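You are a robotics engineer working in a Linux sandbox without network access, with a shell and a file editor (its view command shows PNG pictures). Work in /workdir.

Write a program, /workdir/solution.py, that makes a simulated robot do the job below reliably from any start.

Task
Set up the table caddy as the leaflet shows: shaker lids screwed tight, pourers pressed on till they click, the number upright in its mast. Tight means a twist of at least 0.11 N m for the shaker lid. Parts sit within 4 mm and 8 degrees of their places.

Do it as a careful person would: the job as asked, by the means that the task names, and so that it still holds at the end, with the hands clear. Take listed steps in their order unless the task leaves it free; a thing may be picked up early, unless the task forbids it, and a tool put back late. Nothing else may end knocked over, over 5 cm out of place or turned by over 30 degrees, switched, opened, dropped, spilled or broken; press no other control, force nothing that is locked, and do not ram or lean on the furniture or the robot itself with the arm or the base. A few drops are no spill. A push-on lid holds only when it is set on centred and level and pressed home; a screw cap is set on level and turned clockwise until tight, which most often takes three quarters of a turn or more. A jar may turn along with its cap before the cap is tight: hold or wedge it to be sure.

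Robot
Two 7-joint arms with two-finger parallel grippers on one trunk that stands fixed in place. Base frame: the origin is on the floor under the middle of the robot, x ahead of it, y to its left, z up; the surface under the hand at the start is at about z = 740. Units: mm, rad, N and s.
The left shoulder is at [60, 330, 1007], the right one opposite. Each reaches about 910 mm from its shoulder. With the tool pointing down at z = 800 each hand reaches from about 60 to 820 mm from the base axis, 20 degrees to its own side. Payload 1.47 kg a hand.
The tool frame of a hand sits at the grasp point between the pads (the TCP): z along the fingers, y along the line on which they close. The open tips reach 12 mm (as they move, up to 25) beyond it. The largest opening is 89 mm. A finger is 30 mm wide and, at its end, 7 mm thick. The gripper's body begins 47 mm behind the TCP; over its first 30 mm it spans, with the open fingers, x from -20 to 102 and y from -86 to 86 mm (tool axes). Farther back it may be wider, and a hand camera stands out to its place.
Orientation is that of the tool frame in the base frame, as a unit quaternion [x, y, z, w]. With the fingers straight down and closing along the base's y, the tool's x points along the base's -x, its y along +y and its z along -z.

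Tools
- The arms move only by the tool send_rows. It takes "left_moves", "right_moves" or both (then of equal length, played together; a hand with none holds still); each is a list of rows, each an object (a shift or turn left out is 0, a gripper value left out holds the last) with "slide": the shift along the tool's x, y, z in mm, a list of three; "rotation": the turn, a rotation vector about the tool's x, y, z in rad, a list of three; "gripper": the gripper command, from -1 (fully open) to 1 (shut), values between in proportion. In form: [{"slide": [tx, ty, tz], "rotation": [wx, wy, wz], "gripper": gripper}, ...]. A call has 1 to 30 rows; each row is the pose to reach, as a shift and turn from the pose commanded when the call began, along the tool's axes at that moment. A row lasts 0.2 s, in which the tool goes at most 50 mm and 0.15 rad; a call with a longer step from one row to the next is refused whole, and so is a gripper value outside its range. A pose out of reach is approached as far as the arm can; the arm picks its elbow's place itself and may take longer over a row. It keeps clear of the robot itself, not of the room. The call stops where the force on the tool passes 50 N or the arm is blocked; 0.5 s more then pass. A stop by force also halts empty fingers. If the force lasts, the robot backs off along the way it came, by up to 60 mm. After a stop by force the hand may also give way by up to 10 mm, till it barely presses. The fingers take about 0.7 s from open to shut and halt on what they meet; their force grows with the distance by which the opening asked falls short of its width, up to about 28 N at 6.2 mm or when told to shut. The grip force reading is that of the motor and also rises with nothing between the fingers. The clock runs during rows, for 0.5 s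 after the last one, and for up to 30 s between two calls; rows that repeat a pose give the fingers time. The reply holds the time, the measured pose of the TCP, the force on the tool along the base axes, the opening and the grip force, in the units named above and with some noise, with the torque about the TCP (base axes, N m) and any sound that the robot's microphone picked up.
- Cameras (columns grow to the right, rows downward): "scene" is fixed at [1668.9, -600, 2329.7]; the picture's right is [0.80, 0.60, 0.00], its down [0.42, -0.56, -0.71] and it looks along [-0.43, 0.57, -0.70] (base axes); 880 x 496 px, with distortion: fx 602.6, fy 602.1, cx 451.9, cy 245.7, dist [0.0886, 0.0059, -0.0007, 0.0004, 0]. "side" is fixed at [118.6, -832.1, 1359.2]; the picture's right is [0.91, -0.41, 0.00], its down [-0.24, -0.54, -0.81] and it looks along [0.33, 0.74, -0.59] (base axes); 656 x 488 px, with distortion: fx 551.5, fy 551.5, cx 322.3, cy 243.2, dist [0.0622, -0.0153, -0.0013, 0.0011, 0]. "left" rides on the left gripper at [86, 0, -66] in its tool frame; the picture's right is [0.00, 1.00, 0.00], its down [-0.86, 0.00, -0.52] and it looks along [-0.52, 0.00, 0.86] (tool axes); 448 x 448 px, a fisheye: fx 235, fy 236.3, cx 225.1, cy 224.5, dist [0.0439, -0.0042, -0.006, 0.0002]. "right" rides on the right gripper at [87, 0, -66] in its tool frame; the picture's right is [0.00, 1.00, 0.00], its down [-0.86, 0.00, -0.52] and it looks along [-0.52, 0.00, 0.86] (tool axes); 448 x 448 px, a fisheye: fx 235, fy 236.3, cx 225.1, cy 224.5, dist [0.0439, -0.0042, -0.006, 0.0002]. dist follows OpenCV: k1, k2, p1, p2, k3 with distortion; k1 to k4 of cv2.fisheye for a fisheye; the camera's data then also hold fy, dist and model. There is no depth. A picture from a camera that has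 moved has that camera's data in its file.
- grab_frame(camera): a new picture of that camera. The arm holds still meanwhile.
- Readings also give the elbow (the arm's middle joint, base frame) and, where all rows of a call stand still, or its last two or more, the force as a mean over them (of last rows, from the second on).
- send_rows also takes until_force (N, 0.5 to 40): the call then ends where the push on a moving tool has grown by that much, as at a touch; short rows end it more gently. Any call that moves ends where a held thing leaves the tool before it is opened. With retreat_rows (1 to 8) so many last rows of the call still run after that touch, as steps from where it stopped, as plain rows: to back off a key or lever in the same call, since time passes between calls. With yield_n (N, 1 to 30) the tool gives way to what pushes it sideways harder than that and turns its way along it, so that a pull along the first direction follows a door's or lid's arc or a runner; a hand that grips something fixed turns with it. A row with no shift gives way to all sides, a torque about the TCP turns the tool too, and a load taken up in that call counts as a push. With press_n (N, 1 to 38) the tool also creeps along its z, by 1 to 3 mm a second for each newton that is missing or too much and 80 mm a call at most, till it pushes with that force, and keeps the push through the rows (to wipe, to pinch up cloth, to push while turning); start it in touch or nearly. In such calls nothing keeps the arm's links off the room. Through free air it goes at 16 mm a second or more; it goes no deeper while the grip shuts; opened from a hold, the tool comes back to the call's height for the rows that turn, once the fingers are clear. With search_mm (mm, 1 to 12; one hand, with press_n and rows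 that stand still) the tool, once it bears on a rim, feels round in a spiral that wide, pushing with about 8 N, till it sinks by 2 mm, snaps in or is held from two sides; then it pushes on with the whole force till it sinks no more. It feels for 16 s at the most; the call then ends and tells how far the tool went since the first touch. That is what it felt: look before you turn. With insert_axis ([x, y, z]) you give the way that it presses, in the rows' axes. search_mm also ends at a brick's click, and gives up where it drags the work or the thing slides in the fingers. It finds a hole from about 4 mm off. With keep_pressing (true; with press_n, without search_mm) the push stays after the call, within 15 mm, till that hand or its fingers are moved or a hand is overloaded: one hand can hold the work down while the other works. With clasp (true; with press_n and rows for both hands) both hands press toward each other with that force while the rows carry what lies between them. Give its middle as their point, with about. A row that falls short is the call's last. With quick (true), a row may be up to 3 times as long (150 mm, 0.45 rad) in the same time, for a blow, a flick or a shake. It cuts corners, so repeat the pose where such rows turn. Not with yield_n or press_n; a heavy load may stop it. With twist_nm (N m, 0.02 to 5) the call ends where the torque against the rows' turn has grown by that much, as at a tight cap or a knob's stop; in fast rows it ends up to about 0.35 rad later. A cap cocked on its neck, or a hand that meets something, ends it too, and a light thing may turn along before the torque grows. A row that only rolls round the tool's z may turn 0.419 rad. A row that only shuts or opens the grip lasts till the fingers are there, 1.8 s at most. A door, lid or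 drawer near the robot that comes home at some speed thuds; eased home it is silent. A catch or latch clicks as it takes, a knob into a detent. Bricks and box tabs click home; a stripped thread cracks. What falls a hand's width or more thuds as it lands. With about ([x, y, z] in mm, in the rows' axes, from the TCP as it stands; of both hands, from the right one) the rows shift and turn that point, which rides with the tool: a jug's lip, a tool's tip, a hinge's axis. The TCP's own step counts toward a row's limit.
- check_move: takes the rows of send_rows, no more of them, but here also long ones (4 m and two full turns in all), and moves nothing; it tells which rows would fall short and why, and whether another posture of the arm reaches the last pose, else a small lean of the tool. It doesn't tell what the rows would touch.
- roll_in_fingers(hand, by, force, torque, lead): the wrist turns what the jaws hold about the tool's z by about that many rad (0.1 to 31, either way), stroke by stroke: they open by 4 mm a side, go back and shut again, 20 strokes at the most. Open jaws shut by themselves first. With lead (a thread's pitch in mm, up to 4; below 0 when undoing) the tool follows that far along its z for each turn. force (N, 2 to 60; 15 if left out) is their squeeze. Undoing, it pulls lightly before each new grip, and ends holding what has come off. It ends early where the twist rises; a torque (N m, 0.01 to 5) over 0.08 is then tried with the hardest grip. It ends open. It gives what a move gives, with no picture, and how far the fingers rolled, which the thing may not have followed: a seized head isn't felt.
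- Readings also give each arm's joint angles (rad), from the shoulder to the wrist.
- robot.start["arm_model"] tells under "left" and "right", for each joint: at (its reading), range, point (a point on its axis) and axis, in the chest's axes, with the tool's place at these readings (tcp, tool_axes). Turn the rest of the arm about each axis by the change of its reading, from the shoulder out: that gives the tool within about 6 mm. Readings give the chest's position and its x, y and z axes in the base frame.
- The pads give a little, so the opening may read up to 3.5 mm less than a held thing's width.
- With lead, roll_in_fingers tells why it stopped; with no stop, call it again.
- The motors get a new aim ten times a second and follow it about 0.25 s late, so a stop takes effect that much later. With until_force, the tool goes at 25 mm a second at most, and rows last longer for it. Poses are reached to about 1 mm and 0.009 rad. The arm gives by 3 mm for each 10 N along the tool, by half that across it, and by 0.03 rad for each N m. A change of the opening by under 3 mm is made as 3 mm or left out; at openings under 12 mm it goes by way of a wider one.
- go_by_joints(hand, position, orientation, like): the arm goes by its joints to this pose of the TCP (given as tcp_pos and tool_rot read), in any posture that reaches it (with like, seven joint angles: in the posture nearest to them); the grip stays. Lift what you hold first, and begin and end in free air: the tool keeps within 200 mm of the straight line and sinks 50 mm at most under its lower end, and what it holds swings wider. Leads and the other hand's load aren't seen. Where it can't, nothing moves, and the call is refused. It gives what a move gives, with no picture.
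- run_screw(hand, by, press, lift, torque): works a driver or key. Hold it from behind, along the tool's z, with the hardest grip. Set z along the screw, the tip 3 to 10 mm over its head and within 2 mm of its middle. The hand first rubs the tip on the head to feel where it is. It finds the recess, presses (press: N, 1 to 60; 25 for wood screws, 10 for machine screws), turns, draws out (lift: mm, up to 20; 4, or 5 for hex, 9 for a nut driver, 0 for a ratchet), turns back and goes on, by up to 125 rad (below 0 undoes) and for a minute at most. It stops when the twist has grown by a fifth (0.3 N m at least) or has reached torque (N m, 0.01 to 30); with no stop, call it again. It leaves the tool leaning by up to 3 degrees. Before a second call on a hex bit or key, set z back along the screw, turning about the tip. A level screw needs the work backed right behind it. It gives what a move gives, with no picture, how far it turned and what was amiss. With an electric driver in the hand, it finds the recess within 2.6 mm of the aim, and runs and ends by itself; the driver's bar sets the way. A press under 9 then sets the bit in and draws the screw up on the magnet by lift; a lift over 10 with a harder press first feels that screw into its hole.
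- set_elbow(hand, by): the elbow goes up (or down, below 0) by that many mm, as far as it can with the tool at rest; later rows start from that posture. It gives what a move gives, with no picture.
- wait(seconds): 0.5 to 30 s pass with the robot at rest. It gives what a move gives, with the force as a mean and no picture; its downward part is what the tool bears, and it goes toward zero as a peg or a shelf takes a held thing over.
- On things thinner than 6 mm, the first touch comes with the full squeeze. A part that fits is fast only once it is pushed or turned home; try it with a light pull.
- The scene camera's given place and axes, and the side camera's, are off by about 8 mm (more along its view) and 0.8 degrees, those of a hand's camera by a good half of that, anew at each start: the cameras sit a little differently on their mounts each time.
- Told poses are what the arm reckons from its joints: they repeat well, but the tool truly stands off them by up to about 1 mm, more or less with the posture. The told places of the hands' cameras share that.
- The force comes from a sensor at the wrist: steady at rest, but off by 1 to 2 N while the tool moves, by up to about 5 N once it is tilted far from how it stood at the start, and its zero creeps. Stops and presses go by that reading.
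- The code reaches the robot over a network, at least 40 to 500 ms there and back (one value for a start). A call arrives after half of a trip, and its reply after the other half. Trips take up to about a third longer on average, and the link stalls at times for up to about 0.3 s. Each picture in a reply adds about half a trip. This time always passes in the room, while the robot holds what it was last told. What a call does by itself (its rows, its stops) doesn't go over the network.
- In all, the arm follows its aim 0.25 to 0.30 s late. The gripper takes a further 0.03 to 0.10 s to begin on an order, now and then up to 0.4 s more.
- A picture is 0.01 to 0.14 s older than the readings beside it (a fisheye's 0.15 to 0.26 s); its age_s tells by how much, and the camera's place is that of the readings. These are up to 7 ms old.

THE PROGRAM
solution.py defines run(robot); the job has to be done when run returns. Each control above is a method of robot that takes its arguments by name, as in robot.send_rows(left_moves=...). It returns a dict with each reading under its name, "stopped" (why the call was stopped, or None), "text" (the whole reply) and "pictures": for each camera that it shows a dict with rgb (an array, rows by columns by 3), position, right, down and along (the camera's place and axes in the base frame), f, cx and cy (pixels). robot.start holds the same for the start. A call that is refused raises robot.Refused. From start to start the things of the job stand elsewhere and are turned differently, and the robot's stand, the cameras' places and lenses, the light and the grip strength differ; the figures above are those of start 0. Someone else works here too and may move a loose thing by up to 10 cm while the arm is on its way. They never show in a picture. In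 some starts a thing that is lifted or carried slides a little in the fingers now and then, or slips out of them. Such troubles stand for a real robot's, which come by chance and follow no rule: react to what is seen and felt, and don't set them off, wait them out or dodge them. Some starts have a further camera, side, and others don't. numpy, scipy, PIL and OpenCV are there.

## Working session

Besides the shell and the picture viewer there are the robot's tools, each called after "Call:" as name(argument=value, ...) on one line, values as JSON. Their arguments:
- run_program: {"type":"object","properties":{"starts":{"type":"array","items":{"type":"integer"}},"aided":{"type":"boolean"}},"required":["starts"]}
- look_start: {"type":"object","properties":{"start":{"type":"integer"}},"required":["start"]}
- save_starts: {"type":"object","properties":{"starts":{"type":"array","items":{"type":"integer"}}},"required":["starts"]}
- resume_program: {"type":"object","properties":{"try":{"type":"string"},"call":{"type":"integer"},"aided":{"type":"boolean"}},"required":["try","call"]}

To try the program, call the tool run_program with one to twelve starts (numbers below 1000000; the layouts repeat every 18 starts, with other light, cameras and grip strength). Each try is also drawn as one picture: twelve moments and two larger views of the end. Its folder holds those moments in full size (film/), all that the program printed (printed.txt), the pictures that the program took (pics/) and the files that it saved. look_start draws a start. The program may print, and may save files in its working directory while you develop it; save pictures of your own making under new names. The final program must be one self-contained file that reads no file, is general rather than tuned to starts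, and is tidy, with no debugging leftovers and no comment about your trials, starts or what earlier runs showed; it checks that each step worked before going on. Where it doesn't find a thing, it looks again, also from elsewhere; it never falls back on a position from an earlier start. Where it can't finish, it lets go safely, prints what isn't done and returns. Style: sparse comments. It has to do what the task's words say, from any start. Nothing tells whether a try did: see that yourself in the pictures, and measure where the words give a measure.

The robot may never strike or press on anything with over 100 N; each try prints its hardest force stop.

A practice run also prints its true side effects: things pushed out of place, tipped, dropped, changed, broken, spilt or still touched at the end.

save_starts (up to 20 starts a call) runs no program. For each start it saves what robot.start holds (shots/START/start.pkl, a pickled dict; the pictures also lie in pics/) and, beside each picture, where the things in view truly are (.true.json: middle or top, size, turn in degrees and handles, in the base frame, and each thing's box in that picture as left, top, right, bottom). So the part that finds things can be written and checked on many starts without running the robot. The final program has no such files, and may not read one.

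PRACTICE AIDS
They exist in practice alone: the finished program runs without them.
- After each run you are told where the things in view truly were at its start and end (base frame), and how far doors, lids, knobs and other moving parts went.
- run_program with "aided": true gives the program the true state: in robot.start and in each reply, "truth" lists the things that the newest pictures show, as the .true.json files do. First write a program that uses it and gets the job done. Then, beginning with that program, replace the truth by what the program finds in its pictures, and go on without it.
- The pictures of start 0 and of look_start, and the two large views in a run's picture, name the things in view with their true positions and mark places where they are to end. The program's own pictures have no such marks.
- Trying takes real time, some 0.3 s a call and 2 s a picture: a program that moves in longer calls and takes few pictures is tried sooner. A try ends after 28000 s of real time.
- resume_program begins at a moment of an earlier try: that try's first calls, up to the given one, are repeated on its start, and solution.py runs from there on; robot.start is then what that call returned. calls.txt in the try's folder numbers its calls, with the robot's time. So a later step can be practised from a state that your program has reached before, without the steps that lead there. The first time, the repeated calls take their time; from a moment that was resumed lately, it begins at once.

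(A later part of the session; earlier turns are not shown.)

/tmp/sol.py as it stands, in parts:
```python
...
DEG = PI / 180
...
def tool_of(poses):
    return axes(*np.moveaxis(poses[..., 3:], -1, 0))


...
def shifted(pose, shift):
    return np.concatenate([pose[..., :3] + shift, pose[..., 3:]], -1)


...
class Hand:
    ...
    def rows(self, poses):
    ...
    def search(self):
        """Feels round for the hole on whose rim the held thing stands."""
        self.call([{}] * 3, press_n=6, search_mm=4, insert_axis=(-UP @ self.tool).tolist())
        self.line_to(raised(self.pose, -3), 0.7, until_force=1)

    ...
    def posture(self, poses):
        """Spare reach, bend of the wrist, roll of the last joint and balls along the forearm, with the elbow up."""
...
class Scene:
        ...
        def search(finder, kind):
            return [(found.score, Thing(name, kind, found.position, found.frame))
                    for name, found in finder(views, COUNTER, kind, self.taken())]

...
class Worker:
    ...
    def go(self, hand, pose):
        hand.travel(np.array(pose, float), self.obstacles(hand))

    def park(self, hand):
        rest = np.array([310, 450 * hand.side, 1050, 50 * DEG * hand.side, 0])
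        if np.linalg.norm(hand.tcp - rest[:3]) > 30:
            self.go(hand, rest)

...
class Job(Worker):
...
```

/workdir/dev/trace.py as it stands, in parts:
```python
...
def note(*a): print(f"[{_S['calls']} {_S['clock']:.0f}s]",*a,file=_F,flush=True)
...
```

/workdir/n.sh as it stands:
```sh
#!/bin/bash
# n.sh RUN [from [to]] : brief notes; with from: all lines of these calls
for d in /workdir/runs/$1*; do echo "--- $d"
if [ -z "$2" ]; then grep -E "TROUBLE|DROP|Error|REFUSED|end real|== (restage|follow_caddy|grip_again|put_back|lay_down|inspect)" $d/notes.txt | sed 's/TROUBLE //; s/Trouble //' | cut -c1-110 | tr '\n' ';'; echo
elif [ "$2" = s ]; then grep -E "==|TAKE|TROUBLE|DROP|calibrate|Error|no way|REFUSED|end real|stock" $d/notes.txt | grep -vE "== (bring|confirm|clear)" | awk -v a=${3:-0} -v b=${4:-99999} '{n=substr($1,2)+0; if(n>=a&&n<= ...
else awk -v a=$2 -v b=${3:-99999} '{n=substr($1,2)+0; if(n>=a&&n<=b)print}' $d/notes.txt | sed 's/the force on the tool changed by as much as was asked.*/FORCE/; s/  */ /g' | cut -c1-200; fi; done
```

```bash
cd /workdir && cat src/80_job.py
```

```text
# ---------------------------------------------------------------- the steps of the leaflet

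ATTEMPTS = 8
DOUBTS = 0.14, 0.0, 0.07, 0.14
CAP_TOP = 19.7
PITCH = 4.0
TIGHT = 0.18
CANT = 11 * DEG
PIVOT = 12.0
GIVE = np.array([0.25, 0.25, 0.35])


class Job(Worker):
    def sink(self, hand, pose, force, by=3.0, step=2.5):
        """Lowers the held thing till it bears; returns how far above the pose it then is."""
        hand.line_to(raised(pose, -by), step, until_force=force)
        return hand.tcp[2] - pose[2]

    def goal(self, name, base, **manner):
        return Goal(SEATS[name][base], self.scene.get(base), **manner)

    def feel_in(self, hand, pose):
        """Lowers the held thing into a hole, feeling round for it if it lands on the rim."""
        mast = hand.held.kind == 'mast'
        if self.sink(hand, pose, 4, 20 if mast else 4) > 5:
            hand.search()
        # How high the mast sits in the fingers is hard to see, so its socket is felt.
        return hand.tcp[2] - pose[2] < 18 and self.caught(hand) if mast else hand.tcp[2] - pose[2] < 5

    def confirm(self, hand, goal):
        """Lets go and checks in a picture that the thing sits in its place."""
        thing = self.let_go(hand, goal.base)
        thing.position, thing.frame = goal.place, goal.base.frame
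        view = hand.look()
        self.scene.measure(self.scene.get('caddy'), [view], 6)
        if self.scene.shown(thing, [view]) < SEATED:
            raise Trouble(f'the {thing.name} does not sit in its place')

    def insert(self, things, goal, offsets=(0, 0, 0, 0)):
        move = self.fetch(things, goal)
        hand, caddy = move.hand, self.scene.get('caddy')
        for doubt, offset in zip(DOUBTS, offsets):
            pose = self.bring(hand, goal, move.set_yaw, doubt + 0.12 * (move.thing.kind == 'mast' and doubt > 0))
            if offset:
                pose = shifted(pose, offset * heading(pose[3]))
                hand.move(raised(pose, goal.rise))
            if self.feel_in(hand, pose) and self.scene.still_there(caddy, hand.look()):
                return self.confirm(hand, goal)
            hand.move(raised(pose, goal.rise), 8)
        hand.misses.append(pose)
        raise Trouble(f'the {move.thing.name} does not go in')

    def seat_jar(self, name):
        self.insert([self.scene.get(name)], self.goal(name, 'caddy', rise=36))

    def seat_mast(self, name):
        self.insert([self.scene.get(name)], self.goal(name, 'caddy', turns=(0, PI), rise=36), (0, 0, 7, -7))

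    def screw_lid(self, name):
        goal = self.goal('lid', name, rise=22, back=40, sweep=4)
        hand = self.grip_again(goal) if self.scene.on(goal.base) else self.set_lid_on(goal)
        self.tighten(hand, goal)
        goal.base.closed = True
        self.confirm(hand, goal)

    def set_lid_on(self, goal):
        move = self.fetch(self.scene.loose('lid'), goal)
        hand = move.hand
        for doubt in DOUBTS:
            pose = self.bring(hand, goal, move.set_yaw, doubt)
            if 2 < self.sink(hand, pose, 4, 0, 1.5) < 9.5:
                return hand
            hand.move(raised(pose, goal.rise), 8)
        raise Trouble('the lid does not sit on the neck')

    def grip_again(self, goal):
        """Grips a lid that is on its jar but not yet tight."""
        lid = self.scene.on(goal.base)[0]
        move = self.choose([lid], goal)
        if not move:
            raise Trouble('the lid is out of reach')
        self.seize(replace(move, yaw=move.set_yaw))
        self.scene.measure_held(move.hand, move.hand.look())
        goal.base.position = np.r_[lid.position[:2], goal.base.position[2]]
        return move.hand

    def stroke_range(self, hand, goal):
        """The yaws between which the hand can turn about the lid, clockwise."""
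        costs = set_costs(hand, hand.opening, hand.hold, replace(goal, sweep=0, back=0, rise=0), self.obstacles(hand))
        here = int(np.abs(wrap(YAWS - hand.pose[3])).argmin())
        costs, rolls = np.roll(costs, -here), np.roll(hand.posture(goal.pose(hand.hold, YAWS))[2], -here)
        fine = costs <= costs[np.arange(-goal.sweep, 1)].max() + 0.8
        ahead, behind = (int(np.argmin(np.r_[[fine[k * way] and abs(rolls[k * way] - rolls[0]) < 2.6 for k in range(1, 13)], False])) for way in (-1, 1))
        ahead = max(ahead, goal.sweep)
        yaw = hand.pose[3]
        return yaw + min(behind, 14 - ahead) * 10 * DEG, yaw - ahead * 10 * DEG

    def best_cant(self, hand, goal, first, last):
        """The yaw from which the lid is best drawn tight, and the way to cant its jar for that."""
        across, others = self.scene.get('caddy').frame[:, 1], self.obstacles(hand, goal.base)

        def cost(option):
            yaw, way = option
            ends = np.array([canted(goal.pose(hand.hold, end), goal.base.point(z=PIVOT), way, CANT) for end in (yaw, yaw - 33 * DEG)])
            return np.minimum(hand.strain(ends), 50).sum() + 8 * np.exp(-hand.gaps(ends, others, WIDTHS['lid']) / 6).sum()

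        return min(product(np.arange(first, last + 33 * DEG, -10 * DEG), (across, -across)), key=cost)

    def tighten(self, hand, goal):
        """Runs the lid down its thread stroke by stroke, then draws it tight."""
        lid, hold, yaw = hand.held, hand.hold, hand.pose[3]
        first, last = self.stroke_range(hand, goal)
        final, way = self.best_cant(hand, goal, first, last)
        height, rest, snug = lid.position[2] - goal.place[2], None, False

        def helix(angle):
            return raised(goal.pose(hold, angle), max(height - PITCH * max(yaw - angle, 0) / (2 * PI), 0))

        for _ in range(26):
            hand.call([{'gripper': 1}] + hand.rows([raised(helix(yaw), -1.0 if snug else -2.5)] * 2))
            hand.held = lid
            if snug:
                twist = self.draw_tight(hand, goal, [helix(angle) for angle in np.arange(yaw, last, -3 * DEG)[:12]], way, rest)
                if twist > TIGHT:
                    if height > 4:
                        raise Trouble('the lid jams before it is down')
                    return
                snug = twist > 0.07
            else:
                stroke = [raised(helix(angle), -2.5) for angle in np.linspace(yaw, last, int((yaw - last) / 0.11) + 2)]
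                stopped = hand.call(hand.rows(stroke[1:]), twist_nm=0.1)
                down = height - PITCH * (yaw - last) / (2 * PI) < -0.5
                snug = bool(stopped) or down or rest is not None and self.twist(hand, rest) > 0.07
            here = hand.near(helix(last + 1))[3]
            height, yaw = height - PITCH * (yaw - here) / (2 * PI), here
            hand.held, lid.base = None, goal.base
            hand.grip(WIDTHS['lid'] + 13)
            start = min(final, first) if snug else first
            while hand.follow([helix(angle) for angle in np.linspace(here, start, int(abs(start - here) / 0.13) + 2)]):
                here = hand.near(helix(last + 1))[3]
                first = start = here - 20 * DEG
                if first < last + 25 * DEG:
                    raise Trouble('the hand cannot turn back')
            yaw, rest = start, hand.wrench
        raise Trouble('the lid does not get tight')

    def twist(self, hand, rest):
        """The torque against a clockwise turn, about the held thing's own axis."""
        load = hand.wrench - rest
        return (load[3:] + np.cross(hand.tcp - hand.held.position, load[:3]) / 1000) @ hand.held.frame[:, 2]

    def draw_tight(self, hand, goal, poses, way, rest):
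        """Cants the jar till it jams in its well, turns the lid on in small steps and returns the greatest twist."""
        pivot, shift, twist = goal.base.point(z=PIVOT), np.zeros(3), 0.0
        for share, pose in [(share, poses[0]) for share in (0.35, 0.65, 0.85, 1)] + [(1, pose) for pose in poses]:
            if hand.follow([shifted(canted(pose, pivot, way, share * CANT), shift)]):
                break
            twist = max(twist, self.twist(hand, rest) if pose is not poses[0] else 0)
            if twist > TIGHT:
                break
            excess = hand.force - rest[:3] - 3.5 * UP + 4.5 * way
            shift = np.clip(shift + np.clip(GIVE * excess, -1.5, 1.5), [-8, -8, -3], [8, 8, 4])
        pose = pose + [0, 0, 0, 2 * DEG, 0]
        hand.follow([shifted(canted(pose, pivot, way, part * share * CANT), part * shift) for part in np.linspace(1, 0, 6)])
        return twist

    def press_pourer(self, name):
        jar = self.scene.get(name)
        for hand in self.hands:
            hand.clicks = 0
        try:
            if not self.scene.on(jar):
                self.insert(self.scene.loose('pourer'), self.goal('pourer', name, rise=30))
            if not any(hand.clicks for hand in self.hands):
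                self.press_home(self.scene.on(jar)[0])
        finally:
            jar.closed = any(hand.clicks for hand in self.hands)

    def press_home(self, pourer):
        """Presses on the cap with the fingertips on both sides of the spout, harder step by step, till it clicks."""
        options = []
        for hand, lean in product(self.hands, np.r_[LEANS, -32 * DEG, -42 * DEG]):
            poses = pressing(pourer.point(z=CAP_TOP), YAWS, lean)
            costs = pick_costs(hand, poses, 28, 45, self.scene.but(pourer, pourer.base))
            costs += 3 * abs(lean) + np.abs(wrap(YAWS - hand.pose[3])) / 5
            options.append((costs.min() + np.linalg.norm(hand.tcp - pourer.position) / 500, hand, YAWS[costs.argmin()], lean))
        _, hand, yaw, lean = min(options, key=lambda option: option[0])
        self.use(hand)
        hand.grip(pourer.jaws)
        self.go(hand, raised(pressing(pourer.point(z=CAP_TOP), yaw, lean), 45))
        view = hand.look()
        self.scene.measure(self.scene.get('caddy'), [view])
        self.scene.measure(pourer, [view], 5)
        hand.grip(13)
        pose, rest = pressing(pourer.point(z=CAP_TOP), yaw, lean), hand.force
        if abs(self.sink(hand, pose, 4, 4, 2) - 1) < 4.5:
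            pose = start = hand.pose
            for _ in range(18):
                load = hand.force - rest
                pose = shifted(pose, np.clip(GIVE * (load - 48 * UP), -2.5, 2.5))
                if hand.clicks or load[2] > 41 or hand.tcp[2] < start[2] - 6 or hand.follow([pose]):
                    break
        hand.line_to(raised(hand.pose, 8), 8)
        hand.move(raised(hand.pose, 40), 12)
        if not hand.clicks:
            raise Trouble('the pourer does not click')

    def slot_card(self, name):
        goal = self.goal(name, 'mast', turns=(0, PI), rise=32, back=45)
        move = self.fetch([self.scene.get(name)], goal)
        hand = move.hand
        for doubt, overshoot in zip(DOUBTS, (2.5, 5, 0.5, 7)):
            pose = self.bring(hand, goal, move.set_yaw, doubt / 2)
            if self.enter_slot(hand, goal, pose, overshoot) and self.sink(hand, pose, 3, 4, 1.0) < 5 and self.caught(hand):
                return self.confirm(hand, goal)
            hand.move(raised(hand.pose, 22), 8)
        raise Trouble('the card does not go into the slot')

    def enter_slot(self, hand, goal, pose, overshoot):
        """Dips one corner of the card into the slot, takes up the mast's play with it and swings the card upright."""
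        way = min(1, -1, key=lambda way: hand.strain(pose + [0, 0, 20, 0, way * 14 * DEG]))
        along, across = heading(pose[3]) * way, heading(pose[3] + PI / 2)
        corner = (goal.place - 30 * along - pose[:3]) @ tool_of(pose)

        def tipped(tilt, inset, depth):
            lean = pose[4] + way * tilt * DEG
            place = goal.place + (inset - 30) * along + aside * across + (13 - depth) * UP
            return np.r_[place - axes(pose[3], lean) @ corner, pose[3], lean]

        for aside in 0, 0.9, -0.9, 1.8, -1.8:
            hand.move(tipped(14, 9, -14), 10)
            hand.move(tipped(14, 9, -6), 3)
            aside += (tipped(14, 9, -6)[:3] - hand.tcp) @ across
            if self.sink(hand, tipped(14, 9, 6), 2, 0, 0.8) < 2.5:
                hand.follow(between(tipped(14, 9, 6), tipped(11, -overshoot, 6), 1.5)
                            + between(tipped(11, -overshoot, 6), tipped(0, -overshoot, 6), 0.7), until_force=5)
                return abs(hand.pose[4] - pose[4]) < 1.5 * DEG
        return False

    def caught(self, hand):
        """Whether the held card meets the slot on both of its faces; it is left midway between these touches."""
        pose, touches = raised(hand.pose, 1.5), []
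        for side in 1, -1:
            if hand.line_to(shifted(pose, 15 * side * hand.tool[:, 1]), 2, until_force=2):
                touches.append(hand.tcp - pose[:3])
        hand.move(shifted(pose, sum(touches) / 2 if len(touches) == 2 else 0), 3)
        return len(touches) == 2

    def steps(self):
        """The steps still to do, in their order."""
        seated = {thing.name for thing in self.scene.things if thing.base and thing.base.kind != 'holder'}
        closed = {thing.name for thing in self.scene.things if thing.closed}
        groups = (('{} shaker in its well', self.seat_jar, SHAKERS, seated), ('lid tight on the {}', self.screw_lid, SHAKERS, closed),
                  ('{} cruet in its well', self.seat_jar, CRUETS, seated), ('pourer clicked onto the {}', self.press_pourer, CRUETS, closed),
                  ('{} in its socket', self.seat_mast, ['mast'], seated), ('number {} in the mast', self.slot_card, ['card'], seated))
        return [(title.format(name), step, name) for title, step, names, done in groups for name in names if name not in done]

    def inspect(self):
        """Checks from three sides that all parts sit in the caddy."""
        caddy = self.scene.get('caddy')
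        hand = self.hands[int(caddy.position[1] < 0)]
        self.use(hand)
        self.go(hand, (min(caddy.position[0] - 60, 540), caddy.position[1], 1020, 0, 10 * DEG))
        hand.grip(OPEN)
        views = []
        for aside, yaw in (-90, 40), (0, 0), (90, -40):
            self.go(hand, (min(caddy.position[0] - 60, 540), caddy.position[1] + aside, 1020, yaw * DEG, 10 * DEG))
            views.append(hand.look())
        self.scene.measure(caddy, views)
        for thing in self.scene.things:
            if thing.base and not self.scene.on(thing) and self.scene.shown(thing, views) < SEATED:
                thing.base.closed = False
                raise Lost(thing)

    def clear(self, keep=()):
        """Lifts both hands clear, after putting back what they hold unless it is of a kind to keep."""
        for hand in self.hands:
            if hand.held and hand.held.base:
                self.let_go(hand, hand.held.base)
            if hand.tcp[2] < 950:
                hand.line_to(raised(hand.pose, 45), 15)
            if hand.held and hand.held.kind not in keep:
                self.put_back(hand)

    def attempt(self, action, *arguments):
        try:
            action(*arguments)
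        except (Trouble, self.hands[0].robot.Refused) as trouble:
            print('Trouble:', trouble)
            return False
        return True

    def set_up(self, attempt):
        self.clear(keep=FLAT)
        if not any(hand.held for hand in self.hands):
            self.survey(attempt)
        for _, step, name in self.steps():
            step(name)
        self.inspect()

    def work(self):
        """Tries till all is done, or till the same step has failed too often."""
        failures, left = 0, np.inf
        while failures < ATTEMPTS and not self.attempt(self.set_up, failures):
            failures = failures + 1 if len(self.steps()) >= left else 1
            left = min(left, len(self.steps()))
        self.attempt(self.clear)
        for hand in self.hands:
            if hand.held:
                self.attempt(self.lay_down, hand)
            self.attempt(self.park, hand)
        if failures == ATTEMPTS:
            print('Not done:', '; '.join([title for title, _, _ in self.steps()] + ['final check']))

    def lay_down(self, hand):
        """Lowers the held thing right where it is till it bears, and lets go."""
        hand.line_to(raised(hand.pose, TABLE - hand.tcp[2]), 5, until_force=3)
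        self.let_go(hand, None)


def run(robot):
    Job(robot).work()
```

```bash
cd /workdir && cat src/50_scene.py; ./n.sh 041; cat dev/trace.py
```

```text
# ---------------------------------------------------------------- what stands where

COUNTER = ((190, -720), (980, 480))
PARTS = {'shaker': SHAKERS, 'cruet': CRUETS, 'mast': ['mast'], 'card': ['card'], 'lid': ['lid'] * 3, 'pourer': ['pourer'] * 2}
SURE = {'caddy': 0.5, 'holder': 0.33, 'shaker': 0.36, 'cruet': 0.36, 'lid': 0.4, 'pourer': 0.42, 'mast': 0.36, 'card': 0.36}
PLAIN, LIKELY, SEATED = 0.48, 0.33, 0.3
FROM_CORNER = {'shelf': (810, 550, 0), 'cabinet': (-220, -370, 0)}
WORK_AREA = 490, 1000


class Scene:
    def __init__(self, things=()):
        self.things = list(things)
        self.corner = None

    def get(self, name):
        return next((thing for thing in self.things if thing.name == name), None)

    def loose(self, kind):
        return [thing for thing in self.things if thing.kind == kind and thing.base is None]

    def on(self, base):
        return [thing for thing in self.things if thing.base is base]

    def but(self, *these):
        return [thing for thing in self.things if thing not in these]

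    def shift(self, thing, position, frame):
        """Moves a thing along with all that rests in it."""
        turn = frame @ thing.frame.T
        for other in self.on(thing):
            self.shift(other, position + turn @ (other.position - thing.position), turn @ other.frame)
        thing.position, thing.frame = position, frame

    def inland(self, points):
        """How far points lie within this job's part of the counter."""
        offset = (points - self.corner)[..., :2]
        return np.minimum(offset, WORK_AREA - offset).min(-1)

    def taken(self, *but):
        def test(points):
            low = points * [1, 1, 0] + (TABLE + 10) * UP
            return np.any([thing.distance(low) < 8 for thing in self.but(*but)], 0) | (self.inland(low) < -5)
        return test

    def hidden(self, thing):
        """A test for the points of a thing that others cover in a picture."""
        def test(points, view):
            rays = points[:, None] + unit(view.eye - points)[:, None] * np.arange(8, 190, 4.0)[:, None]
            covered = np.zeros(len(points), bool)
            for other in self.but(thing):
                if other.distance(rays[::6, ::4]).min() < 30:
                    covered |= (other.distance(rays) < 1.5).any(1)
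            return covered
        return test

    def track(self, thing, views, span, yaw=0.0, start=None):
        """Fits a thing near where it is taken to be; span gives the shifts and turns allowed, in level axes with this yaw."""
        ways, basis, start = np.flatnonzero(span), spin(yaw), start or thing
        pivot = start.position + start.frame[:, 2] * GRIP_HEIGHT.get(thing.kind, 0)

        def pose(values):
            six = np.zeros(6)
            six[ways] = values
            turn = Rotation.from_rotvec(basis @ six[3:]).as_matrix()
            return pivot + basis @ six[:3] + turn @ (start.position - pivot), turn @ start.frame

        span = (np.array(span) * [1, 1, 1, DEG, DEG, DEG])[ways]
        if thing.kind == 'lid' and not thing.pitch and ways[-1] == 5:
            return fit_lid(views, pose, np.zeros(len(ways) - 1), span[:-1], self.hidden(thing))
        return fit(views, shape_of(thing.kind, thing.pitch), pose, np.zeros(len(ways)), span, self.hidden(thing))

    def locate(self, thing, views, reach):
        """Fits a thing within reach of its place; along a slot, the slot tells that better than a picture."""
        turn = 12 if thing.lying else 0 if thing.pitch or thing.kind in (*JARS, 'pourer') else 6 if thing.kind in PARTS else 4
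        along = not (thing.kind in FLAT and thing.base)
        rough = self.track(thing, views, (reach * along, reach, 0, 0, 0, turn), thing.yaw)
        # Leaving the height free takes up what is left of the camera's error.
        fine = 2.5 * along, 2.5, 2.5, 0, 0, turn / 6
        fits = [self.track(thing, views, fine, thing.yaw, start) for start in (thing, rough)]
        return replace(max(fits, key=score_of), seen=fits[0].seen)

    def measure(self, thing, views, reach=12, lenient=False):
        """Corrects a thing's place, unless too little of it is in sight."""
        found = self.locate(thing, views, reach)
        if found.seen < 0.1:
            return
        lenient = lenient or np.linalg.norm((found.position - thing.position)[:2]) < 2.5
        if found.score < SURE[thing.kind] * (0.75 if lenient else 1):
            raise Lost(thing)
        self.shift(thing, np.r_[found.position[:2], thing.position[2]], found.frame)

    def tipped_over(self, pourer, view):
        """Whether a lying pourer is in the other of its two rests."""
        place = np.r_[pourer.point(z=GRIP_HEIGHT['pourer'])[:2], pourer.yaw]
        other = Thing('pourer', 'pourer', *resting('pourer', 116 if pourer.pitch == 90 else 90)(place))
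        return Scene(self.but(pourer)).locate(other, [view], 12).score > self.locate(pourer, [view], 3).score + 0.03

    def still_there(self, thing, view):
        try:
            self.measure(thing, [view])
        except Lost:
            return False
        return True

    def measure_held(self, hand, view, doubt=0.0):
        """Finds how the held thing lies in the fingers; a slide has to fit better than none by the doubt."""
        thing, yaw, fits = hand.held, hand.pose[3], []
        unslid = replace(thing, position=hand.tcp + hand.tool @ hand.first_hold[0], frame=hand.tool @ hand.first_hold[1])
        from_above = abs(unit(unslid.position - view.eye)[2]) > 0.4
        in_depth = from_above and thing.kind not in FLAT
        for drop, tip, reach in [(0, 0, 0.2), *product((-7, 7, 22), (0, 8), [1])]:
            start = replace(unslid, position=unslid.position - drop * UP)
            rough = self.track(thing, [view], np.multiply(reach, (6 * in_depth, 0, 8, 0, tip, 0)), yaw, start)
            found = self.track(thing, [view], (1.5 * in_depth, 2 * from_above, 1.5, 0, tip / 4, 0), yaw, rough)
            fits.append((found.score - doubt * bool(drop) - 0.1 * bool(tip) - 0.04 * (drop > 15), found))
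        _, found = max(fits, key=lambda entry: entry[0])
        if max(found.score for _, found in fits) < SURE[thing.kind] - 0.06:
            raise Trouble(f'the {thing.name} is not seen well in the hand')
        thing.position, thing.frame = found.position, found.frame
        hand.hold = (thing.position - hand.tcp) @ hand.tool, hand.tool.T @ thing.frame

    def put(self, name, found):
        if not self.get(name):
            self.things.append(Thing(name, name, found.position, found.frame))
        self.shift(self.get(name), found.position, found.frame)

    def shown(self, thing, views):
        """How well the pictures show a thing in its seat."""
        near = nearest_views(views, thing.point(z=GRIP_HEIGHT[thing.kind]), 4)
        turn = 0 if thing.kind in (*JARS, 'pourer') else 4
        found = self.track(thing, near, (4, 4, 4 * (thing.kind == 'lid'), 0, 0, turn))
        return found.score - 0.1 * (thing.kind == 'card' and len(views) > 1 and not name_of(views, found, 'card'))

    def in_seats(self, name, kind, views):
        """A part as it would sit in each of its empty seats, with how well that fits; an empty well looks a bit like a jar."""
        for base, foot in SEATS[name].items():
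            base = self.get(base)
            if base and name not in [thing.name for thing in self.on(base)] and base.base is not self.get('holder'):
                thing = Thing(name, kind, base.point(*foot), base.frame, base)
                yield self.shown(thing, views) - 0.1 * (kind in JARS), thing

    def lacking(self):
        names = [name for names in PARTS.values() for name in names]
        for thing in self.things:
            if thing.kind in PARTS:
                names.remove(thing.name)
        return names

    def accept(self, options, least):
        """Adds the best of these scored things, as far as they are lacking and their place is free."""
        for score, thing in sorted(options, key=lambda option: -option[0]):
            if score > least and thing.name in self.lacking() and thing not in self.things:
                if thing.base or not self.taken()(thing.point(z=GRIP_HEIGHT[thing.kind])):
                    self.things.append(thing)

    def take_stock(self, views, caddy):
        """Finds all things anew: first those that are plain to see, then the doubtful and, on a later look, the fallen."""
        later = bool(self.things)
        self.things = [thing for thing in self.things if thing.base or thing.kind not in PARTS]
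        self.put('caddy', caddy)
        if not later:
            self.corner = find_corner(views, COUNTER)
            self.things += [Thing(name, name, self.corner + place, np.eye(3)) for name, place in FROM_CORNER.items()]
            self.put('leaflet', find_leaflet(views, ((480, -400), (1000, 450))))
        self.put('holder', find_holder(views, COUNTER, self.taken(self.get('holder')), self.get('holder')))
        for thing in sorted(self.things, key=lambda thing: -thing.position[2]):
            if thing.base and not thing.base.closed and not self.on(thing) and self.shown(thing, views) < SEATED:
                self.things.remove(thing)

        def search(finder, kind):
            return [(found.score, Thing(name, kind, found.position, found.frame))
                    for name, found in finder(views, COUNTER, kind, self.taken())]

        options = {kind: [] for kind in PARTS}
        for least, (kind, names) in product((PLAIN, LIKELY), PARTS.items()):
            wanted = set(names) & set(self.lacking())
            if wanted and least == PLAIN:
                options[kind] += [] if kind in FLAT else search(find_loose, kind)
                options[kind] += [option for name in wanted for option in self.in_seats(name, kind, views)]
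            elif wanted and later and kind != 'pourer':
                options[kind] += search(find_fallen, kind)
            self.accept(options[kind], least)

    def free_spots(self, thing, near):
        """Roomy places on the counter, spread out, near a point."""
        spots = self.corner + [(x, y, 0) for x in range(70, 400, 35) for y in range(70, 850, 35)]
        room = np.min([other.distance(spots + 12 * UP) for other in self.but(thing)], 0)
        chosen = []
        for index in np.argsort(np.linalg.norm(spots - near, axis=1) / 8 - np.minimum(room, 100)):
            if room[index] > 42 and len(chosen) < 12 and all(np.linalg.norm(spots[index] - spot) > 60 for spot in chosen):
                chosen.append(spots[index])
        return chosen
--- /workdir/runs/041_start146

--- /workdir/runs/041_start147
[471 902s] == restage pourer ;[509 973s] REFUSED go_by_joints it found no way there; nothing moved;[510 974s] the left hand was stopped: out of reach;[579 1096s] REFUSED go_by_joints it found no way there; nothing moved;[580 1098s] the left hand was stopped: out of reach;[650 1223s] REFUSED go_by_joints it found no way there; nothing moved;[651 1225s] the left hand was stopped: out of reach;[713 1318s] == restage pourer ;[725 1358s] Lost the pourer is not where it was;[786 1447s] == restage pourer ;[811 1514s] == restage pourer ;[843 1569s] Lost the pourer is not where it was;[910 1667s] == restage pourer ;[1048 1940s] == inspect;[1066 1970s] end real 3140;
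--- /workdir/runs/041_start148

--- /workdir/runs/041_start149

--- /workdir/runs/041_start150

--- /workdir/runs/041_start151
[586 1227s] == inspect;[609 1270s] end real 2312;
--- /workdir/runs/041_start152

--- /workdir/runs/041_start153

--- /workdir/runs/041_start154

--- /workdir/runs/041_start155

--- /workdir/runs/041_start159

--- /workdir/runs/041_start160

import pickle as _pk, time as _time, traceback as _tb, copy as _cp
np.set_printoptions(precision=1,suppress=True,linewidth=200)
_LOG=[]; _FITS=[]; _F=open('notes.txt','w'); _S={'truth':None,'calls':0,'clock':0}
def note(*a): print(f"[{_S['calls']} {_S['clock']:.0f}s]",*a,file=_F,flush=True)
class _Proxy:
    def __init__(s,r): s._r=r; s.start=r.start; s.Refused=r.Refused
    def __getattr__(s,n):
        def f(**k):
            try: r=getattr(s._r,n)(**k)
            except s.Refused as e: note('REFUSED',n,str(e)[:200]); raise
            _S['calls']+=1; _S['clock']=r.get('clock',_S['clock'])
            if n=='grab_frame': _S['pic']=r['pictures'][k['camera']]; _S['truth']=r.get('truth')
            elif n=='check_move':
                if 'fall short' in r['text']: note('  check:',r['text'][:260].replace('\n',' '))
            else:
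                h='left' if 'left_moves' in k or k.get('hand')=='left' else 'right'; rows=k.get(h+'_moves',[])
                o={a:(np.round(b,2).tolist() if a!='keep_pressing' else b) for a,b in k.items() if not a.endswith('_moves') and a not in('insert_axis','hand','position','orientation','like')}
                if 'position' in k: o['off']=round(float(np.linalg.norm(np.array(r[h+'_tcp_pos'])-k['position'])),1)
                if rows and 'gripper' in rows[0]: o['g']=round(rows[0]['gripper'],2)
                x={a:b for a,b in r.items() if a=='heard' or 'out of reach' in a or 'went since' in a}
                R=Rotation.from_quat(r[h+'_tool_rot']).as_matrix()
                note('   >',h[0],len(rows),o or '',np.array(r[h+'_tcp_pos']),'%.1f %.1f'%(np.degrees(np.arctan2(R[0,1],-R[1,1])),np.degrees(np.arctan2(R[2,0],-R[2,2]))),'F',r[h+'_ft_force'],'Tz',r[h+'_wrist_torque'][2],'w',r[h+'_grip_width'],'j',' '.join('%.1f'%x for x in r[h+'_joint angles']),(r['stopped'] or '').split('):')[-1][:60],x or '')
            return r
        return f
def _wrap(cls,name,after=None,before=None):
    f=getattr(cls,name) if cls else globals()[name]
    def g(*a,**k):
        if before: before(*a,**k)
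        r=f(*a,**k)
        if after: after(r,*a,**k)
        return r
    setattr(cls,name,g) if cls else globals().__setitem__(name,g)
def _put(e):
    with open(f'log{(len(_LOG)-1)//55}.pkl','ab') as f: _pk.dump([e],f)
def _look(v,h):
    v.index=len(_LOG); v.truth=_S['truth']; note('  look',v.index)
    _LOG.append(None); _put(dict(cam=h.name,tag=_S.get('tag',''),pic=_S['pic'],state={k:x for k,x in h.reply.items() if k not in('pictures','truth','text')},truth=_S['truth'],mount=h.mount.copy(),white=v.white))
_NM={'caddy':'table caddy','holder':'number holder','mast':'number mast','card':'table number card','lid':'shaker lid','herbs':'herb shaker'}
def _err(thing,pos,fr,T):
    n=_NM.get(thing.name,thing.name if thing.kind=='pourer' else thing.name+' '+thing.kind); c=[t for t in T or [] if t['name']==n]
    if not c or thing.kind in('leaflet','shelf'): return ''
    mid=pos+fr[:,2]*SOLIDS[thing.kind][-1][4]/2; t=min(c,key=lambda t:np.linalg.norm(mid-t['centre']))
    return f"err {mid-t['centre']} tilt {np.degrees(np.arccos(min(1,fr[2,2]))):.1f}/{t['tilt']}"
def _track(r,sc,thing,views,span,yaw=0.,start=None):
    v=views[-1]; _FITS.append(dict(view=v.index,views=[w.index for w in views],kind=thing.kind,name=thing.name,position=r.position,frame=r.frame,score=r.score,span=span,yaw=yaw,start=(thing.position,thing.frame),things=[(t.name,t.kind,t.position,t.frame) for t in sc.things if t is not thing]))
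    if _S.get('quiet'): return
    note('  fit',len(_FITS)-1,thing.name,'v',v.index,span,'score %.2f seen %.2f'%(r.score,r.seen),'d',(r.position-thing.position)@spin(yaw),_err(thing,r.position,r.frame,v.truth))
def _held(r,sc,hand,view,doubt=0):
    _S['quiet']=False; t=hand.held; F=_FITS[-14:]
    note('  HELD',len(_FITS)-13,t.name,'v',view.index,' '.join('%.2f'%f['score'] for f in F[1::2]),'d',(t.position-hand.tcp-hand.tool@hand.first_hold[0])@spin(hand.pose[3]),_err(t,t.position,t.frame,view.truth))
_wrap(Scene,'measure_held',_held,lambda *a:_S.update(quiet=True))
_wrap(Hand,'look',_look); _wrap(Scene,'track',_track)
_wrap(None,'calibrate',lambda r,*a:note('calibrate',r[0],r[1],np.round(r[2],2).tolist()))
_wrap(Scene,'take_stock',lambda r,sc,views,c:note('stock',sc.lacking(),' '.join(f"{t.name}{'*' if t.base else ''}{'/%d'%t.pitch if t.pitch else ''}({t.position[0]:.0f},{t.position[1]:.0f})" for t in sc.things)))
_wrap(Worker,'seize',None,lambda s,m:note('TAKE',m.thing.name,m.hand.name,'cost %.1f yaw %.0f lean %.0f set %.0f'%(m.cost,*np.degrees([m.yaw,m.lean,m.set_yaw]))))
_wrap(Worker,'works',lambda r,s,m,g:r or note('  no way',m.thing.name,m.hand.name,'cost %.1f yaw %.0f lean %.0f set %.0f'%(m.cost,*np.degrees([m.yaw,m.lean,m.set_yaw]))))
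for _n in('seat_jar','screw_lid','press_pourer','seat_mast','slot_card','put_down','bring','tighten','confirm','enter_slot','inspect','draw_tight','press_home','clear','restage','shift_clear','push_clear','caught','put_back','follow_caddy','grip_again','lay_down'):
    if hasattr(Job,_n): _wrap(Job,_n,None,lambda s,*a,_n=_n,**k:(note('==',_n,*[x if isinstance(x,str) else getattr(x,'name','') for x in a]),_S.update(tag=_n)))
_wrap(Hand,'back_out',None,lambda *a:note('== back_out'))
_wrap(Job,'twist',lambda r,*a:note('  twist %.3f'%r))
def _tinit(s,*a): Exception.__init__(s,*a); _S['quiet']=False; note('TROUBLE',type(s).__name__,getattr(a[0],'name',a[0]) if a else '')
Trouble.__init__=_tinit
_run=run
def run(robot):
    t=_time.time()
    try: _run(_Proxy(robot))
    except Exception: note(_tb.format_exc()); print('EXC',_tb.format_exc()[-300:])
    finally: note('end real %.0f'%(_time.time()-t)); _pk.dump(_FITS,open('fits.pkl','wb'))
```

```bash
cd /workdir && ./n.sh 041_start147 s 440 1000 | cut -c1-330; ./n.sh 041_start147 500 511 | cut -c1-260
```

```text
--- /workdir/runs/041_start147
[455 872s] == press_home pourer
[471 902s] == press_pourer vinegar
[471 902s] == restage pourer 
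[471 902s] TAKE pourer right cost 8.3 yaw 205 lean -8 set 20
[488 933s] == put_down right  
[504 963s] TAKE pourer left cost 1.3 yaw 20 lean 55 set 20
[509 973s] REFUSED go_by_joints it found no way there; nothing moved
[510 974s] TROUBLE Trouble the left hand was stopped: out of reach
[571 1062s] stock [] caddy(498,-48) shelf(1028,10) cabinet(-2,-910) leaflet(593,18) holder(505,-265) chili*(533,-49) cheese*(532,-116) herbs*(533,21) vinegar*(462,21) oil*(459,-114) mast*(505,-220) card*(504,-305) lid*(533,-49) lid*(533,21) lid*(532,-116) pour
[571 1062s] == press_pourer vinegar
[574 1087s] TAKE pourer left cost 4.3 yaw 19 lean 48 set 30
[579 1096s] REFUSED go_by_joints it found no way there; nothing moved
[580 1098s] TROUBLE Trouble the left hand was stopped: out of reach
[642 1190s] stock [] caddy(498,-48) shelf(1028,10) cabinet(-2,-910) leaflet(593,18) holder(505,-266) chili*(533,-49) cheese*(532,-116) herbs*(533,21) vinegar*(462,21) oil*(459,-114) mast*(505,-221) card*(505,-306) lid*(533,-49) lid*(533,21) lid*(532,-116) pour
[642 1190s] == press_pourer vinegar
[645 1214s] TAKE pourer left cost 6.5 yaw 23 lean 62 set 10
[650 1223s] REFUSED go_by_joints it found no way there; nothing moved
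[651 1225s] TROUBLE Trouble the left hand was stopped: out of reach
[713 1318s] stock [] caddy(498,-48) shelf(1028,10) cabinet(-2,-910) leaflet(593,18) holder(505,-266) chili*(533,-49) cheese*(532,-116) herbs*(533,21) vinegar*(462,21) oil*(459,-114) mast*(505,-221) card*(505,-306) lid*(533,-49) lid*(533,21) lid*(532,-116) pour
[713 1318s] == press_pourer vinegar
[713 1318s] == restage pourer 
[717 1344s] TAKE pourer left cost 0.4 yaw 21 lean 0 set 300
[725 1358s] TROUBLE Lost the pourer is not where it was
[786 1447s] stock [] caddy(498,-48) shelf(1028,10) cabinet(-2,-910) leaflet(593,18) holder(504,-265) chili*(533,-49) cheese*(532,-116) herbs*(533,21) vinegar*(462,21) oil*(459,-114) mast*(504,-220) card*(504,-305) lid*(533,-49) lid*(533,21) lid*(532,-116) pour
[786 1447s] == press_pourer vinegar
[786 1447s] == restage pourer 
[786 1447s] == shift_clear pourer
[789 1473s] TAKE pourer left cost 2.7 yaw 173 lean -8 set -140
[804 1500s] == put_down left  
[811 1514s] == restage pourer 
[811 1514s] TAKE pourer left cost 0.9 yaw 220 lean 16 set -60
[821 1531s] == put_down left  
[836 1557s] TAKE pourer right cost 1.9 yaw 300 lean 48 set 150
[843 1569s] TROUBLE Lost the pourer is not where it was
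[910 1667s] stock [] caddy(498,-48) shelf(1028,10) cabinet(-2,-910) leaflet(593,18) holder(505,-266) chili*(533,-49) cheese*(532,-116) herbs*(533,21) vinegar*(462,21) oil*(459,-114) mast*(505,-221) card*(504,-306) lid*(533,-49) lid*(533,21) lid*(532,-116) pour
[910 1667s] == press_pourer vinegar
[910 1667s] == restage pourer 
[910 1667s] TAKE pourer right cost 2.2 yaw 123 lean 32 set 120
[927 1713s] == put_down right  
[934 1728s] TAKE pourer right cost 1.9 yaw 300 lean 48 set 150
[968 1789s] == press_home pourer
[987 1823s] == seat_mast mast
[987 1823s] TAKE mast right cost 0.0 yaw 90 lean 0 set 449
--- /workdir/runs/041_start147
[500 957s] > r 4 [ 322.8 -189.7 854. ] 20.1 -7.8 F [-0.4, 0.4, -0.4] Tz 0.01 w 43.6 j 0.5 -0.3 -0.0 2.7 0.0 0.9 0.1 
[501 959s] > r 0 {'off': 0.6} [ 319.2 -258. 910.1] 13.1 0.0 F [-0.1, 0.1, -0.5] Tz -0.01 w 43.6 j 0.3 -0.7 0.0 2.8 0.0 1.0 0.0 
[502 960s] > r 0 {'off': 0.5} [ 316.3 -320. 966.5] -15.1 0.2 F [-0.3, 0.0, -0.3] Tz -0.01 w 43.6 j 0.0 -0.8 0.0 2.7 0.0 1.2 0.3 
[503 961s] > r 0 {'off': 0.8} [ 313.4 -382.2 1022.8] -43.1 0.2 F [-0.2, 0.3, -0.6] Tz -0.01 w 44.0 j -0.2 -0.8 0.0 2.5 0.0 1.4 0.5 
[504 963s] > r 0 {'off': 0.4} [ 310.3 -449.9 1050.3] -50.1 -0.1 F [-0.3, 0.0, -0.5] Tz -0.01 w 43.6 j -0.5 -0.7 0.0 2.4 0.0 1.4 0.4 
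[504 963s] TAKE pourer left cost 1.3 yaw 20 lean 55 set 20
[505 965s] > l 1 {'g': -0.1} [ 310. 449.9 1049.8] 50.1 0.1 F [-0.3, -0.3, 0.7] Tz 0.02 w 48.8 j -0.5 -0.7 0.0 2.4 0.0 1.4 0.4 
[506 967s] > l 0 {'off': 0.5} [ 311.6 321. 1021.8] 44.0 11.0 F [-0.6, -0.1, 0.7] Tz 0.0 w 48.8 j 0.1 -0.9 0.1 2.6 -0.1 1.3 0.9 
[507 969s] > l 0 {'off': 0.6} [312.9 192.6 975.9] 38.2 21.9 F [-0.6, -0.3, 0.7] Tz 0.01 w 48.8 j 0.6 -0.7 0.2 2.7 -0.3 1.1 1.5 
[508 971s] > l 0 {'off': 0.5} [314.7 64.3 929. ] 32.1 33.1 F [-1.1, -0.3, 0.6] Tz -0.01 w 48.8 j 0.8 -0.3 0.3 2.5 -0.6 1.0 2.0 
[509 973s] > l 0 {'off': 0.5} [316.4 -64. 883. ] 25.9 43.9 F [-1.1, -0.8, 0.5] Tz 0.04 w 48.8 j 1.8 0.3 -0.5 2.1 -0.7 1.1 2.2 
[509 973s] REFUSED go_by_joints it found no way there; nothing moved
[510 974s] > l 7 [317.2 -99.4 871. ] 24.6 47.0 F [-1.2, -0.8, 0.8] Tz 0.03 w 48.8 j 1.8 0.4 -0.5 2.0 -0.7 1.1 2.2 {'left hand out of reach, approached as far as the arm can': 'row 2 (row 2: the arm wo
[510 974s] TROUBLE Trouble the left hand was stopped: out of reach
[510 974s] == clear
[511 976s] > l 6 [317. -99. 915.9] 24.5 46.9 F [-1.0, -0.7, 0.7] Tz 0.04 w 48.8 j 1.8 0.3 -0.5 2.0 -0.7 1.2 2.1 
```

```bash
cd /workdir && cat dev/build.py && cat > /tmp/e1.py <<'EOF'
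import re
def _run(robot):
    job=Job(robot); L,R=job.hands
    job.scene.things=[]
    job.park(R); job.go(L,(500,100,1000,0,0))
    for z,lean,yaw in ((760,55,0),(760,62,20),(900,55,0),(760,30,0),(760,55,60),(1000,0,0)):
        out=[]
        for y in (250,150,50,-50,-150,-250,-350):
            a=np.array([520,y,z,yaw*DEG,lean*DEG]); 
            if lean==0: a[0]=420
            poses=list(np.linspace(L.pose,a,5)[1:])+[shifted(a,[-16*k,0,0]) for k in range(1,27)]
            r=robot._r.check_move(left_moves=L.rows(poses))
            t=r['text']
            m=re.search(r'rows? (\d+)',t)
            if 'fall short' in t and m:
                k=int(m.group(1))-1; p=poses[k]; fl=p[:3]-247*tool_of(p)[:,2]
                why=re.search(r'the arm would[^,;.)]*|joint[^,;.)]*',t)
                note(z,lean,yaw,y,'row',k,'tcp',p[:3],'flange',fl,'wrist',L.posture(p)[3][0],'spare %.0f'%L.posture(p)[0],why.group(0) if why else t[:100])
            else: note(z,lean,yaw,y,'ok',t[:60])
EOF
python3 dev/build.py dev/trace.py /tmp/e1.py
```

```text
import glob,sys
def source(extra=(),upto='99'):
    return ''.join(open(f).read() for f in sorted(glob.glob('/workdir/src/*.py')) if f.split('/')[-1][:2]<=upto)+''.join('\n'+open(f).read() for f in extra)
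if __name__=='__main__':
    open('/workdir/solution.py','w').write(source(sys.argv[1:]))
```

Call:
run_program(starts=[3], aided=true)

```text
start 3: the program ran to its end; ended at 34 s after 55 calls; force stops 0; side effects: none; picture: runs/042_start3/film.png
truly, at the start (base frame, mm): table caddy middle [498.0, -48.0, 756.0], turned 88.0 degrees; cheese shaker middle [489.0, 168.0, 777.0], turned 15.0 degrees; chili shaker middle [412.0, 196.0, 777.0], turned -75.0 degrees; herb shaker middle [283.0, 123.0, 777.0], turned 125.0 degrees; oil cruet middle [359.0, 62.0, 793.0], turned 22.0 degrees; vinegar cruet middle [310.0, 210.0, 793.0], turned 14.0 degrees; number mast middle [505.0, -220.0, 815.0], turned -90.0 degrees; table number card middle [505.0, -305.0, 776.0], turned -90.0 degrees; shaker lid middle [330.0, -439.0, 749.0], turned -76.0 degrees; shaker lid middle [376.0, -269.0, 749.0], turned 50.0 degrees; shaker lid middle [328.0, -33.0, 749.0], turned 146.0 degrees; pourer middle [269.0, -279.0, 755.0], turned -43.0 degrees; pourer middle [627.0, -269.0, 755.0], turned 25.0 degrees; number holder middle [505.0, -265.0, 751.0], turned -90.0 degrees; caddy leaflet middle [688.0, 18.0, 873.0], turned -91.0 degrees
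truly, at the end (base frame, mm): table caddy middle [498.0, -48.0, 756.0], turned 88.0 degrees; cheese shaker middle [489.0, 168.0, 777.0], turned 15.0 degrees; chili shaker middle [412.0, 196.0, 777.0], turned -75.0 degrees; herb shaker middle [283.0, 123.0, 777.0], turned 125.0 degrees; oil cruet middle [359.0, 62.0, 793.0], turned 22.0 degrees; vinegar cruet middle [310.0, 210.0, 793.0], turned 14.0 degrees; number mast middle [505.0, -220.0, 815.0], turned -90.0 degrees; table number card middle [505.0, -305.0, 776.0], turned -90.0 degrees; shaker lid middle [330.0, -439.0, 749.0], turned -76.0 degrees; shaker lid middle [376.0, -269.0, 749.0], turned 50.0 degrees; shaker lid middle [328.0, -33.0, 749.0], turned 146.0 degrees; pourer middle [269.0, -279.0, 755.0], turned -43.0 degrees; pourer middle [627.0, -269.0, 755.0], turned 25.0 degrees; caddy leaflet middle [688.0, 18.0, 873.0], turned -91.0 degrees; number holder middle [505.0, -265.0, 751.0], turned -90.0 degrees; pump knob middle [440.0, 435.0, 751.0], turned -90.0 degrees
```

```bash
cd /workdir && grep -v '   >' runs/042_start3/notes.txt | cut -d']' -f2- | grep -v check: | cut -c1-170
```

```text
 760 55 0 250 row 13 tcp [360. 250. 760.] flange [157.7 250.  901.7] wrist [173.1 321.1 923.7] spare 508 the arm would meet the robot's body
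 760 55 0 150 row 26 tcp [152. 150. 760.] flange [-50.3 150.  901.7] wrist [-22.5 208.4 941.5] spare 488 the arm would meet the robot's body
 760 55 0 50 row 26 tcp [152.  50. 760.] flange [-50.3  50.  901.7] wrist [-29.8 117.  931. ] spare 406 the arm would meet the robot's body
 760 55 0 -50 row 26 tcp [152. -50. 760.] flange [-50.3 -50.  901.7] wrist [-34.4  20.7 924.5] spare 315 the arm would meet the robot's body
 760 55 0 -150 row 26 tcp [ 152. -150.  760.] flange [ -50.3 -150.   901.7] wrist [-37.4 -77.4 920.2] spare 221 the arm would meet the robot's body
 760 55 0 -250 row 15 tcp [ 328. -250.  760.] flange [ 125.7 -250.   901.7] wrist [ 129.3 -174.3  906.9] spare 130 the arm would meet the other arm
 760 55 0 -350 row 3 tcp [ 520. -350.  760.] flange [ 317.7 -350.   901.7] wrist [ 313.7 -274.3  896.1] spare -16 left hand would fall short: row 4, 5, 6, 13, 14, 15, 16,
 760 62 20 250 row 15 tcp [328. 250. 760.] flange [123.1 175.4 876. ] wrist [120.3 241.4 913.5] spare 507 the arm would meet the robot's body
 760 62 20 150 row 25 tcp [168. 150. 760.] flange [-36.9  75.4 876. ] wrist [-32.3 135.2 922.6] spare 418 the arm would meet the robot's body
 760 62 20 50 row 25 tcp [168.  50. 760.] flange [-36.9 -24.6 876. ] wrist [-38.5  40.5 915.1] spare 330 the arm would meet the robot's body
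 760 62 20 -50 row 25 tcp [168. -50. 760.] flange [ -36.9 -124.6  876. ] wrist [-42.4 -56.8 910. ] spare 237 the arm would meet the robot's body
 760 62 20 -150 row 16 tcp [ 312. -150.  760.] flange [ 107.1 -224.6  876. ] wrist [  93.3 -153.1  897.7] spare 153 the arm would meet the robot's body
 760 62 20 -250 row 12 tcp [ 376. -250.  760.] flange [ 171.1 -324.6  876. ] wrist [ 154.5 -252.4  893. ] spare 48 the arm would meet the robot's body
 760 62 20 -350 row 3 tcp [ 520. -350.  760.] flange [ 315.1 -424.6  876. ] wrist [ 294.6 -352.1  886.3] spare -82 left hand would fall short: row 4, 5, 6, 7, 8, 9, 10, 1
 900 55 0 250 row 14 tcp [344. 250. 900.] flange [ 141.7  250.  1041.7] wrist [111.8 305.3 999. ] spare 591 the arm would meet the robot's body
 900 55 0 150 ok every row is in reach
 900 55 0 50 row 27 tcp [136.  50. 900.] flange [ -66.3   50.  1041.7] wrist [ -59.6  125.1 1051.4] spare 408 the arm would meet the robot's body
 900 55 0 -50 row 26 tcp [152. -50. 900.] flange [ -50.3  -50.  1041.7] wrist [ -46.3   25.7 1047.4] spare 324 the arm would meet the robot's body
 900 55 0 -150 row 17 tcp [ 296. -150.  900.] flange [  93.7 -150.  1041.7] wrist [  89.4  -74.4 1035.5] spare 243 the arm would meet the other arm
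 900 55 0 -250 row 12 tcp [ 376. -250.  900.] flange [ 173.7 -250.  1041.7] wrist [ 166.7 -175.  1031.8] spare 132 the arm would meet the other arm
 900 55 0 -350 row 3 tcp [ 520. -350.  900.] flange [ 317.7 -350.  1041.7] wrist [ 306.7 -276.4 1026.1] spare -6 left hand would fall short: row 4, 12, 13, 14, 15, 16, 17
 760 30 0 250 row 19 tcp [264. 250. 760.] flange [140.5 250.  973.9] wrist [104.  313.3 952.9] spare 577 the arm would meet the robot's body
 760 30 0 150 row 26 tcp [152. 150. 760.] flange [ 28.5 150.  973.9] wrist [ 44.1 223.8 982.9] spare 539 the arm would meet the robot's body
 760 30 0 50 row 25 tcp [168.  50. 760.] flange [ 44.5  50.  973.9] wrist [ 51.5 125.6 978. ] spare 442 the arm would meet the robot's body
 760 30 0 -50 row 25 tcp [168. -50. 760.] flange [ 44.5 -50.  973.9] wrist [ 49.7  25.8 976.9] spare 343 the arm would meet the robot's body
 760 30 0 -150 row 25 tcp [ 168. -150.  760.] flange [  44.5 -150.   973.9] wrist [ 48.6 -74.1 976.3] spare 244 the arm would meet the robot's body
 760 30 0 -250 row 16 tcp [ 312. -250.  760.] flange [ 188.5 -250.   973.9] wrist [ 177.9 -175.   967.8] spare 129 the arm would meet the other arm
 760 30 0 -350 row 3 tcp [ 520. -350.  760.] flange [ 396.5 -350.   973.9] wrist [ 371.8 -279.5  959.7] spare -37 left hand would fall short: row 4, 5, 6, 7, 8, 9, 17, 18
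 760 55 60 250 row 23 tcp [200. 250. 760.] flange [ 98.8  74.8 901.7] wrist [ 74.8 128.  950.3] spare 439 the arm would meet the robot's body
 760 55 60 150 row 23 tcp [200. 150. 760.] flange [ 98.8 -25.2 901.7] wrist [ 73.2  28.1 949.4] spare 341 the arm would meet the robot's body
 760 55 60 50 row 23 tcp [200.  50. 760.] flange [  98.8 -125.2  901.7] wrist [ 72.2 -71.8 948.7] spare 243 the arm would meet the robot's body
 760 55 60 -50 row 23 tcp [200. -50. 760.] flange [  98.8 -225.2  901.7] wrist [  71.5 -171.8  948.3] spare 144 the arm would meet the other arm
 760 55 60 -150 row 3 tcp [ 520. -150.  760.] flange [ 418.8 -325.2  901.7] wrist [ 369.1 -274.6  928.8] spare -35 left hand would fall short: row 4, 5, 6, 7, 8, 16, 18, 
 760 55 60 -250 row 3 tcp [ 520. -250.  760.] flange [ 418.8 -425.2  901.7] wrist [ 370.5 -374.1  930.4] spare -124 left hand would fall short: row 4, 5, 6, 7, 8, 9, 10, 
 760 55 60 -350 row 2 tcp [ 515.  -237.5  820.1] flange [ 399.9 -352.4 1006. ] wrist [ 357.8 -290.3 1018.3] spare -39 left hand would fall short: row 3, 4, 5, 6, 7, 8, 9,
 1000 0 0 250 row 21 tcp [ 132.  250. 1000.] flange [ 132.  250. 1247.] wrist [  81.1  306.5 1247. ] spare 407 the arm would meet the robot's body
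 1000 0 0 150 ok every row is in reach
 1000 0 0 50 ok every row is in reach
 1000 0 0 -50 ok every row is in reach
 1000 0 0 -150 row 21 tcp [ 132. -150. 1000.] flange [ 132. -150. 1247.] wrist [ 120.7  -74.8 1247. ] spare 174 the arm would meet the other arm
 1000 0 0 -250 row 19 tcp [ 164. -250. 1000.] flange [ 164. -250. 1247.] wrist [ 150.6 -175.2 1247. ] spare 82 the arm would meet the other arm
 1000 0 0 -350 row 2 tcp [ 439.9 -237.5 1000.1] flange [ 440.3 -237.5 1247.1] wrist [ 398.  -174.3 1247.1] spare -4 left hand would fall short: row 3, 4, 5, 6, 7, 8, 9, 1
 end real 44
```

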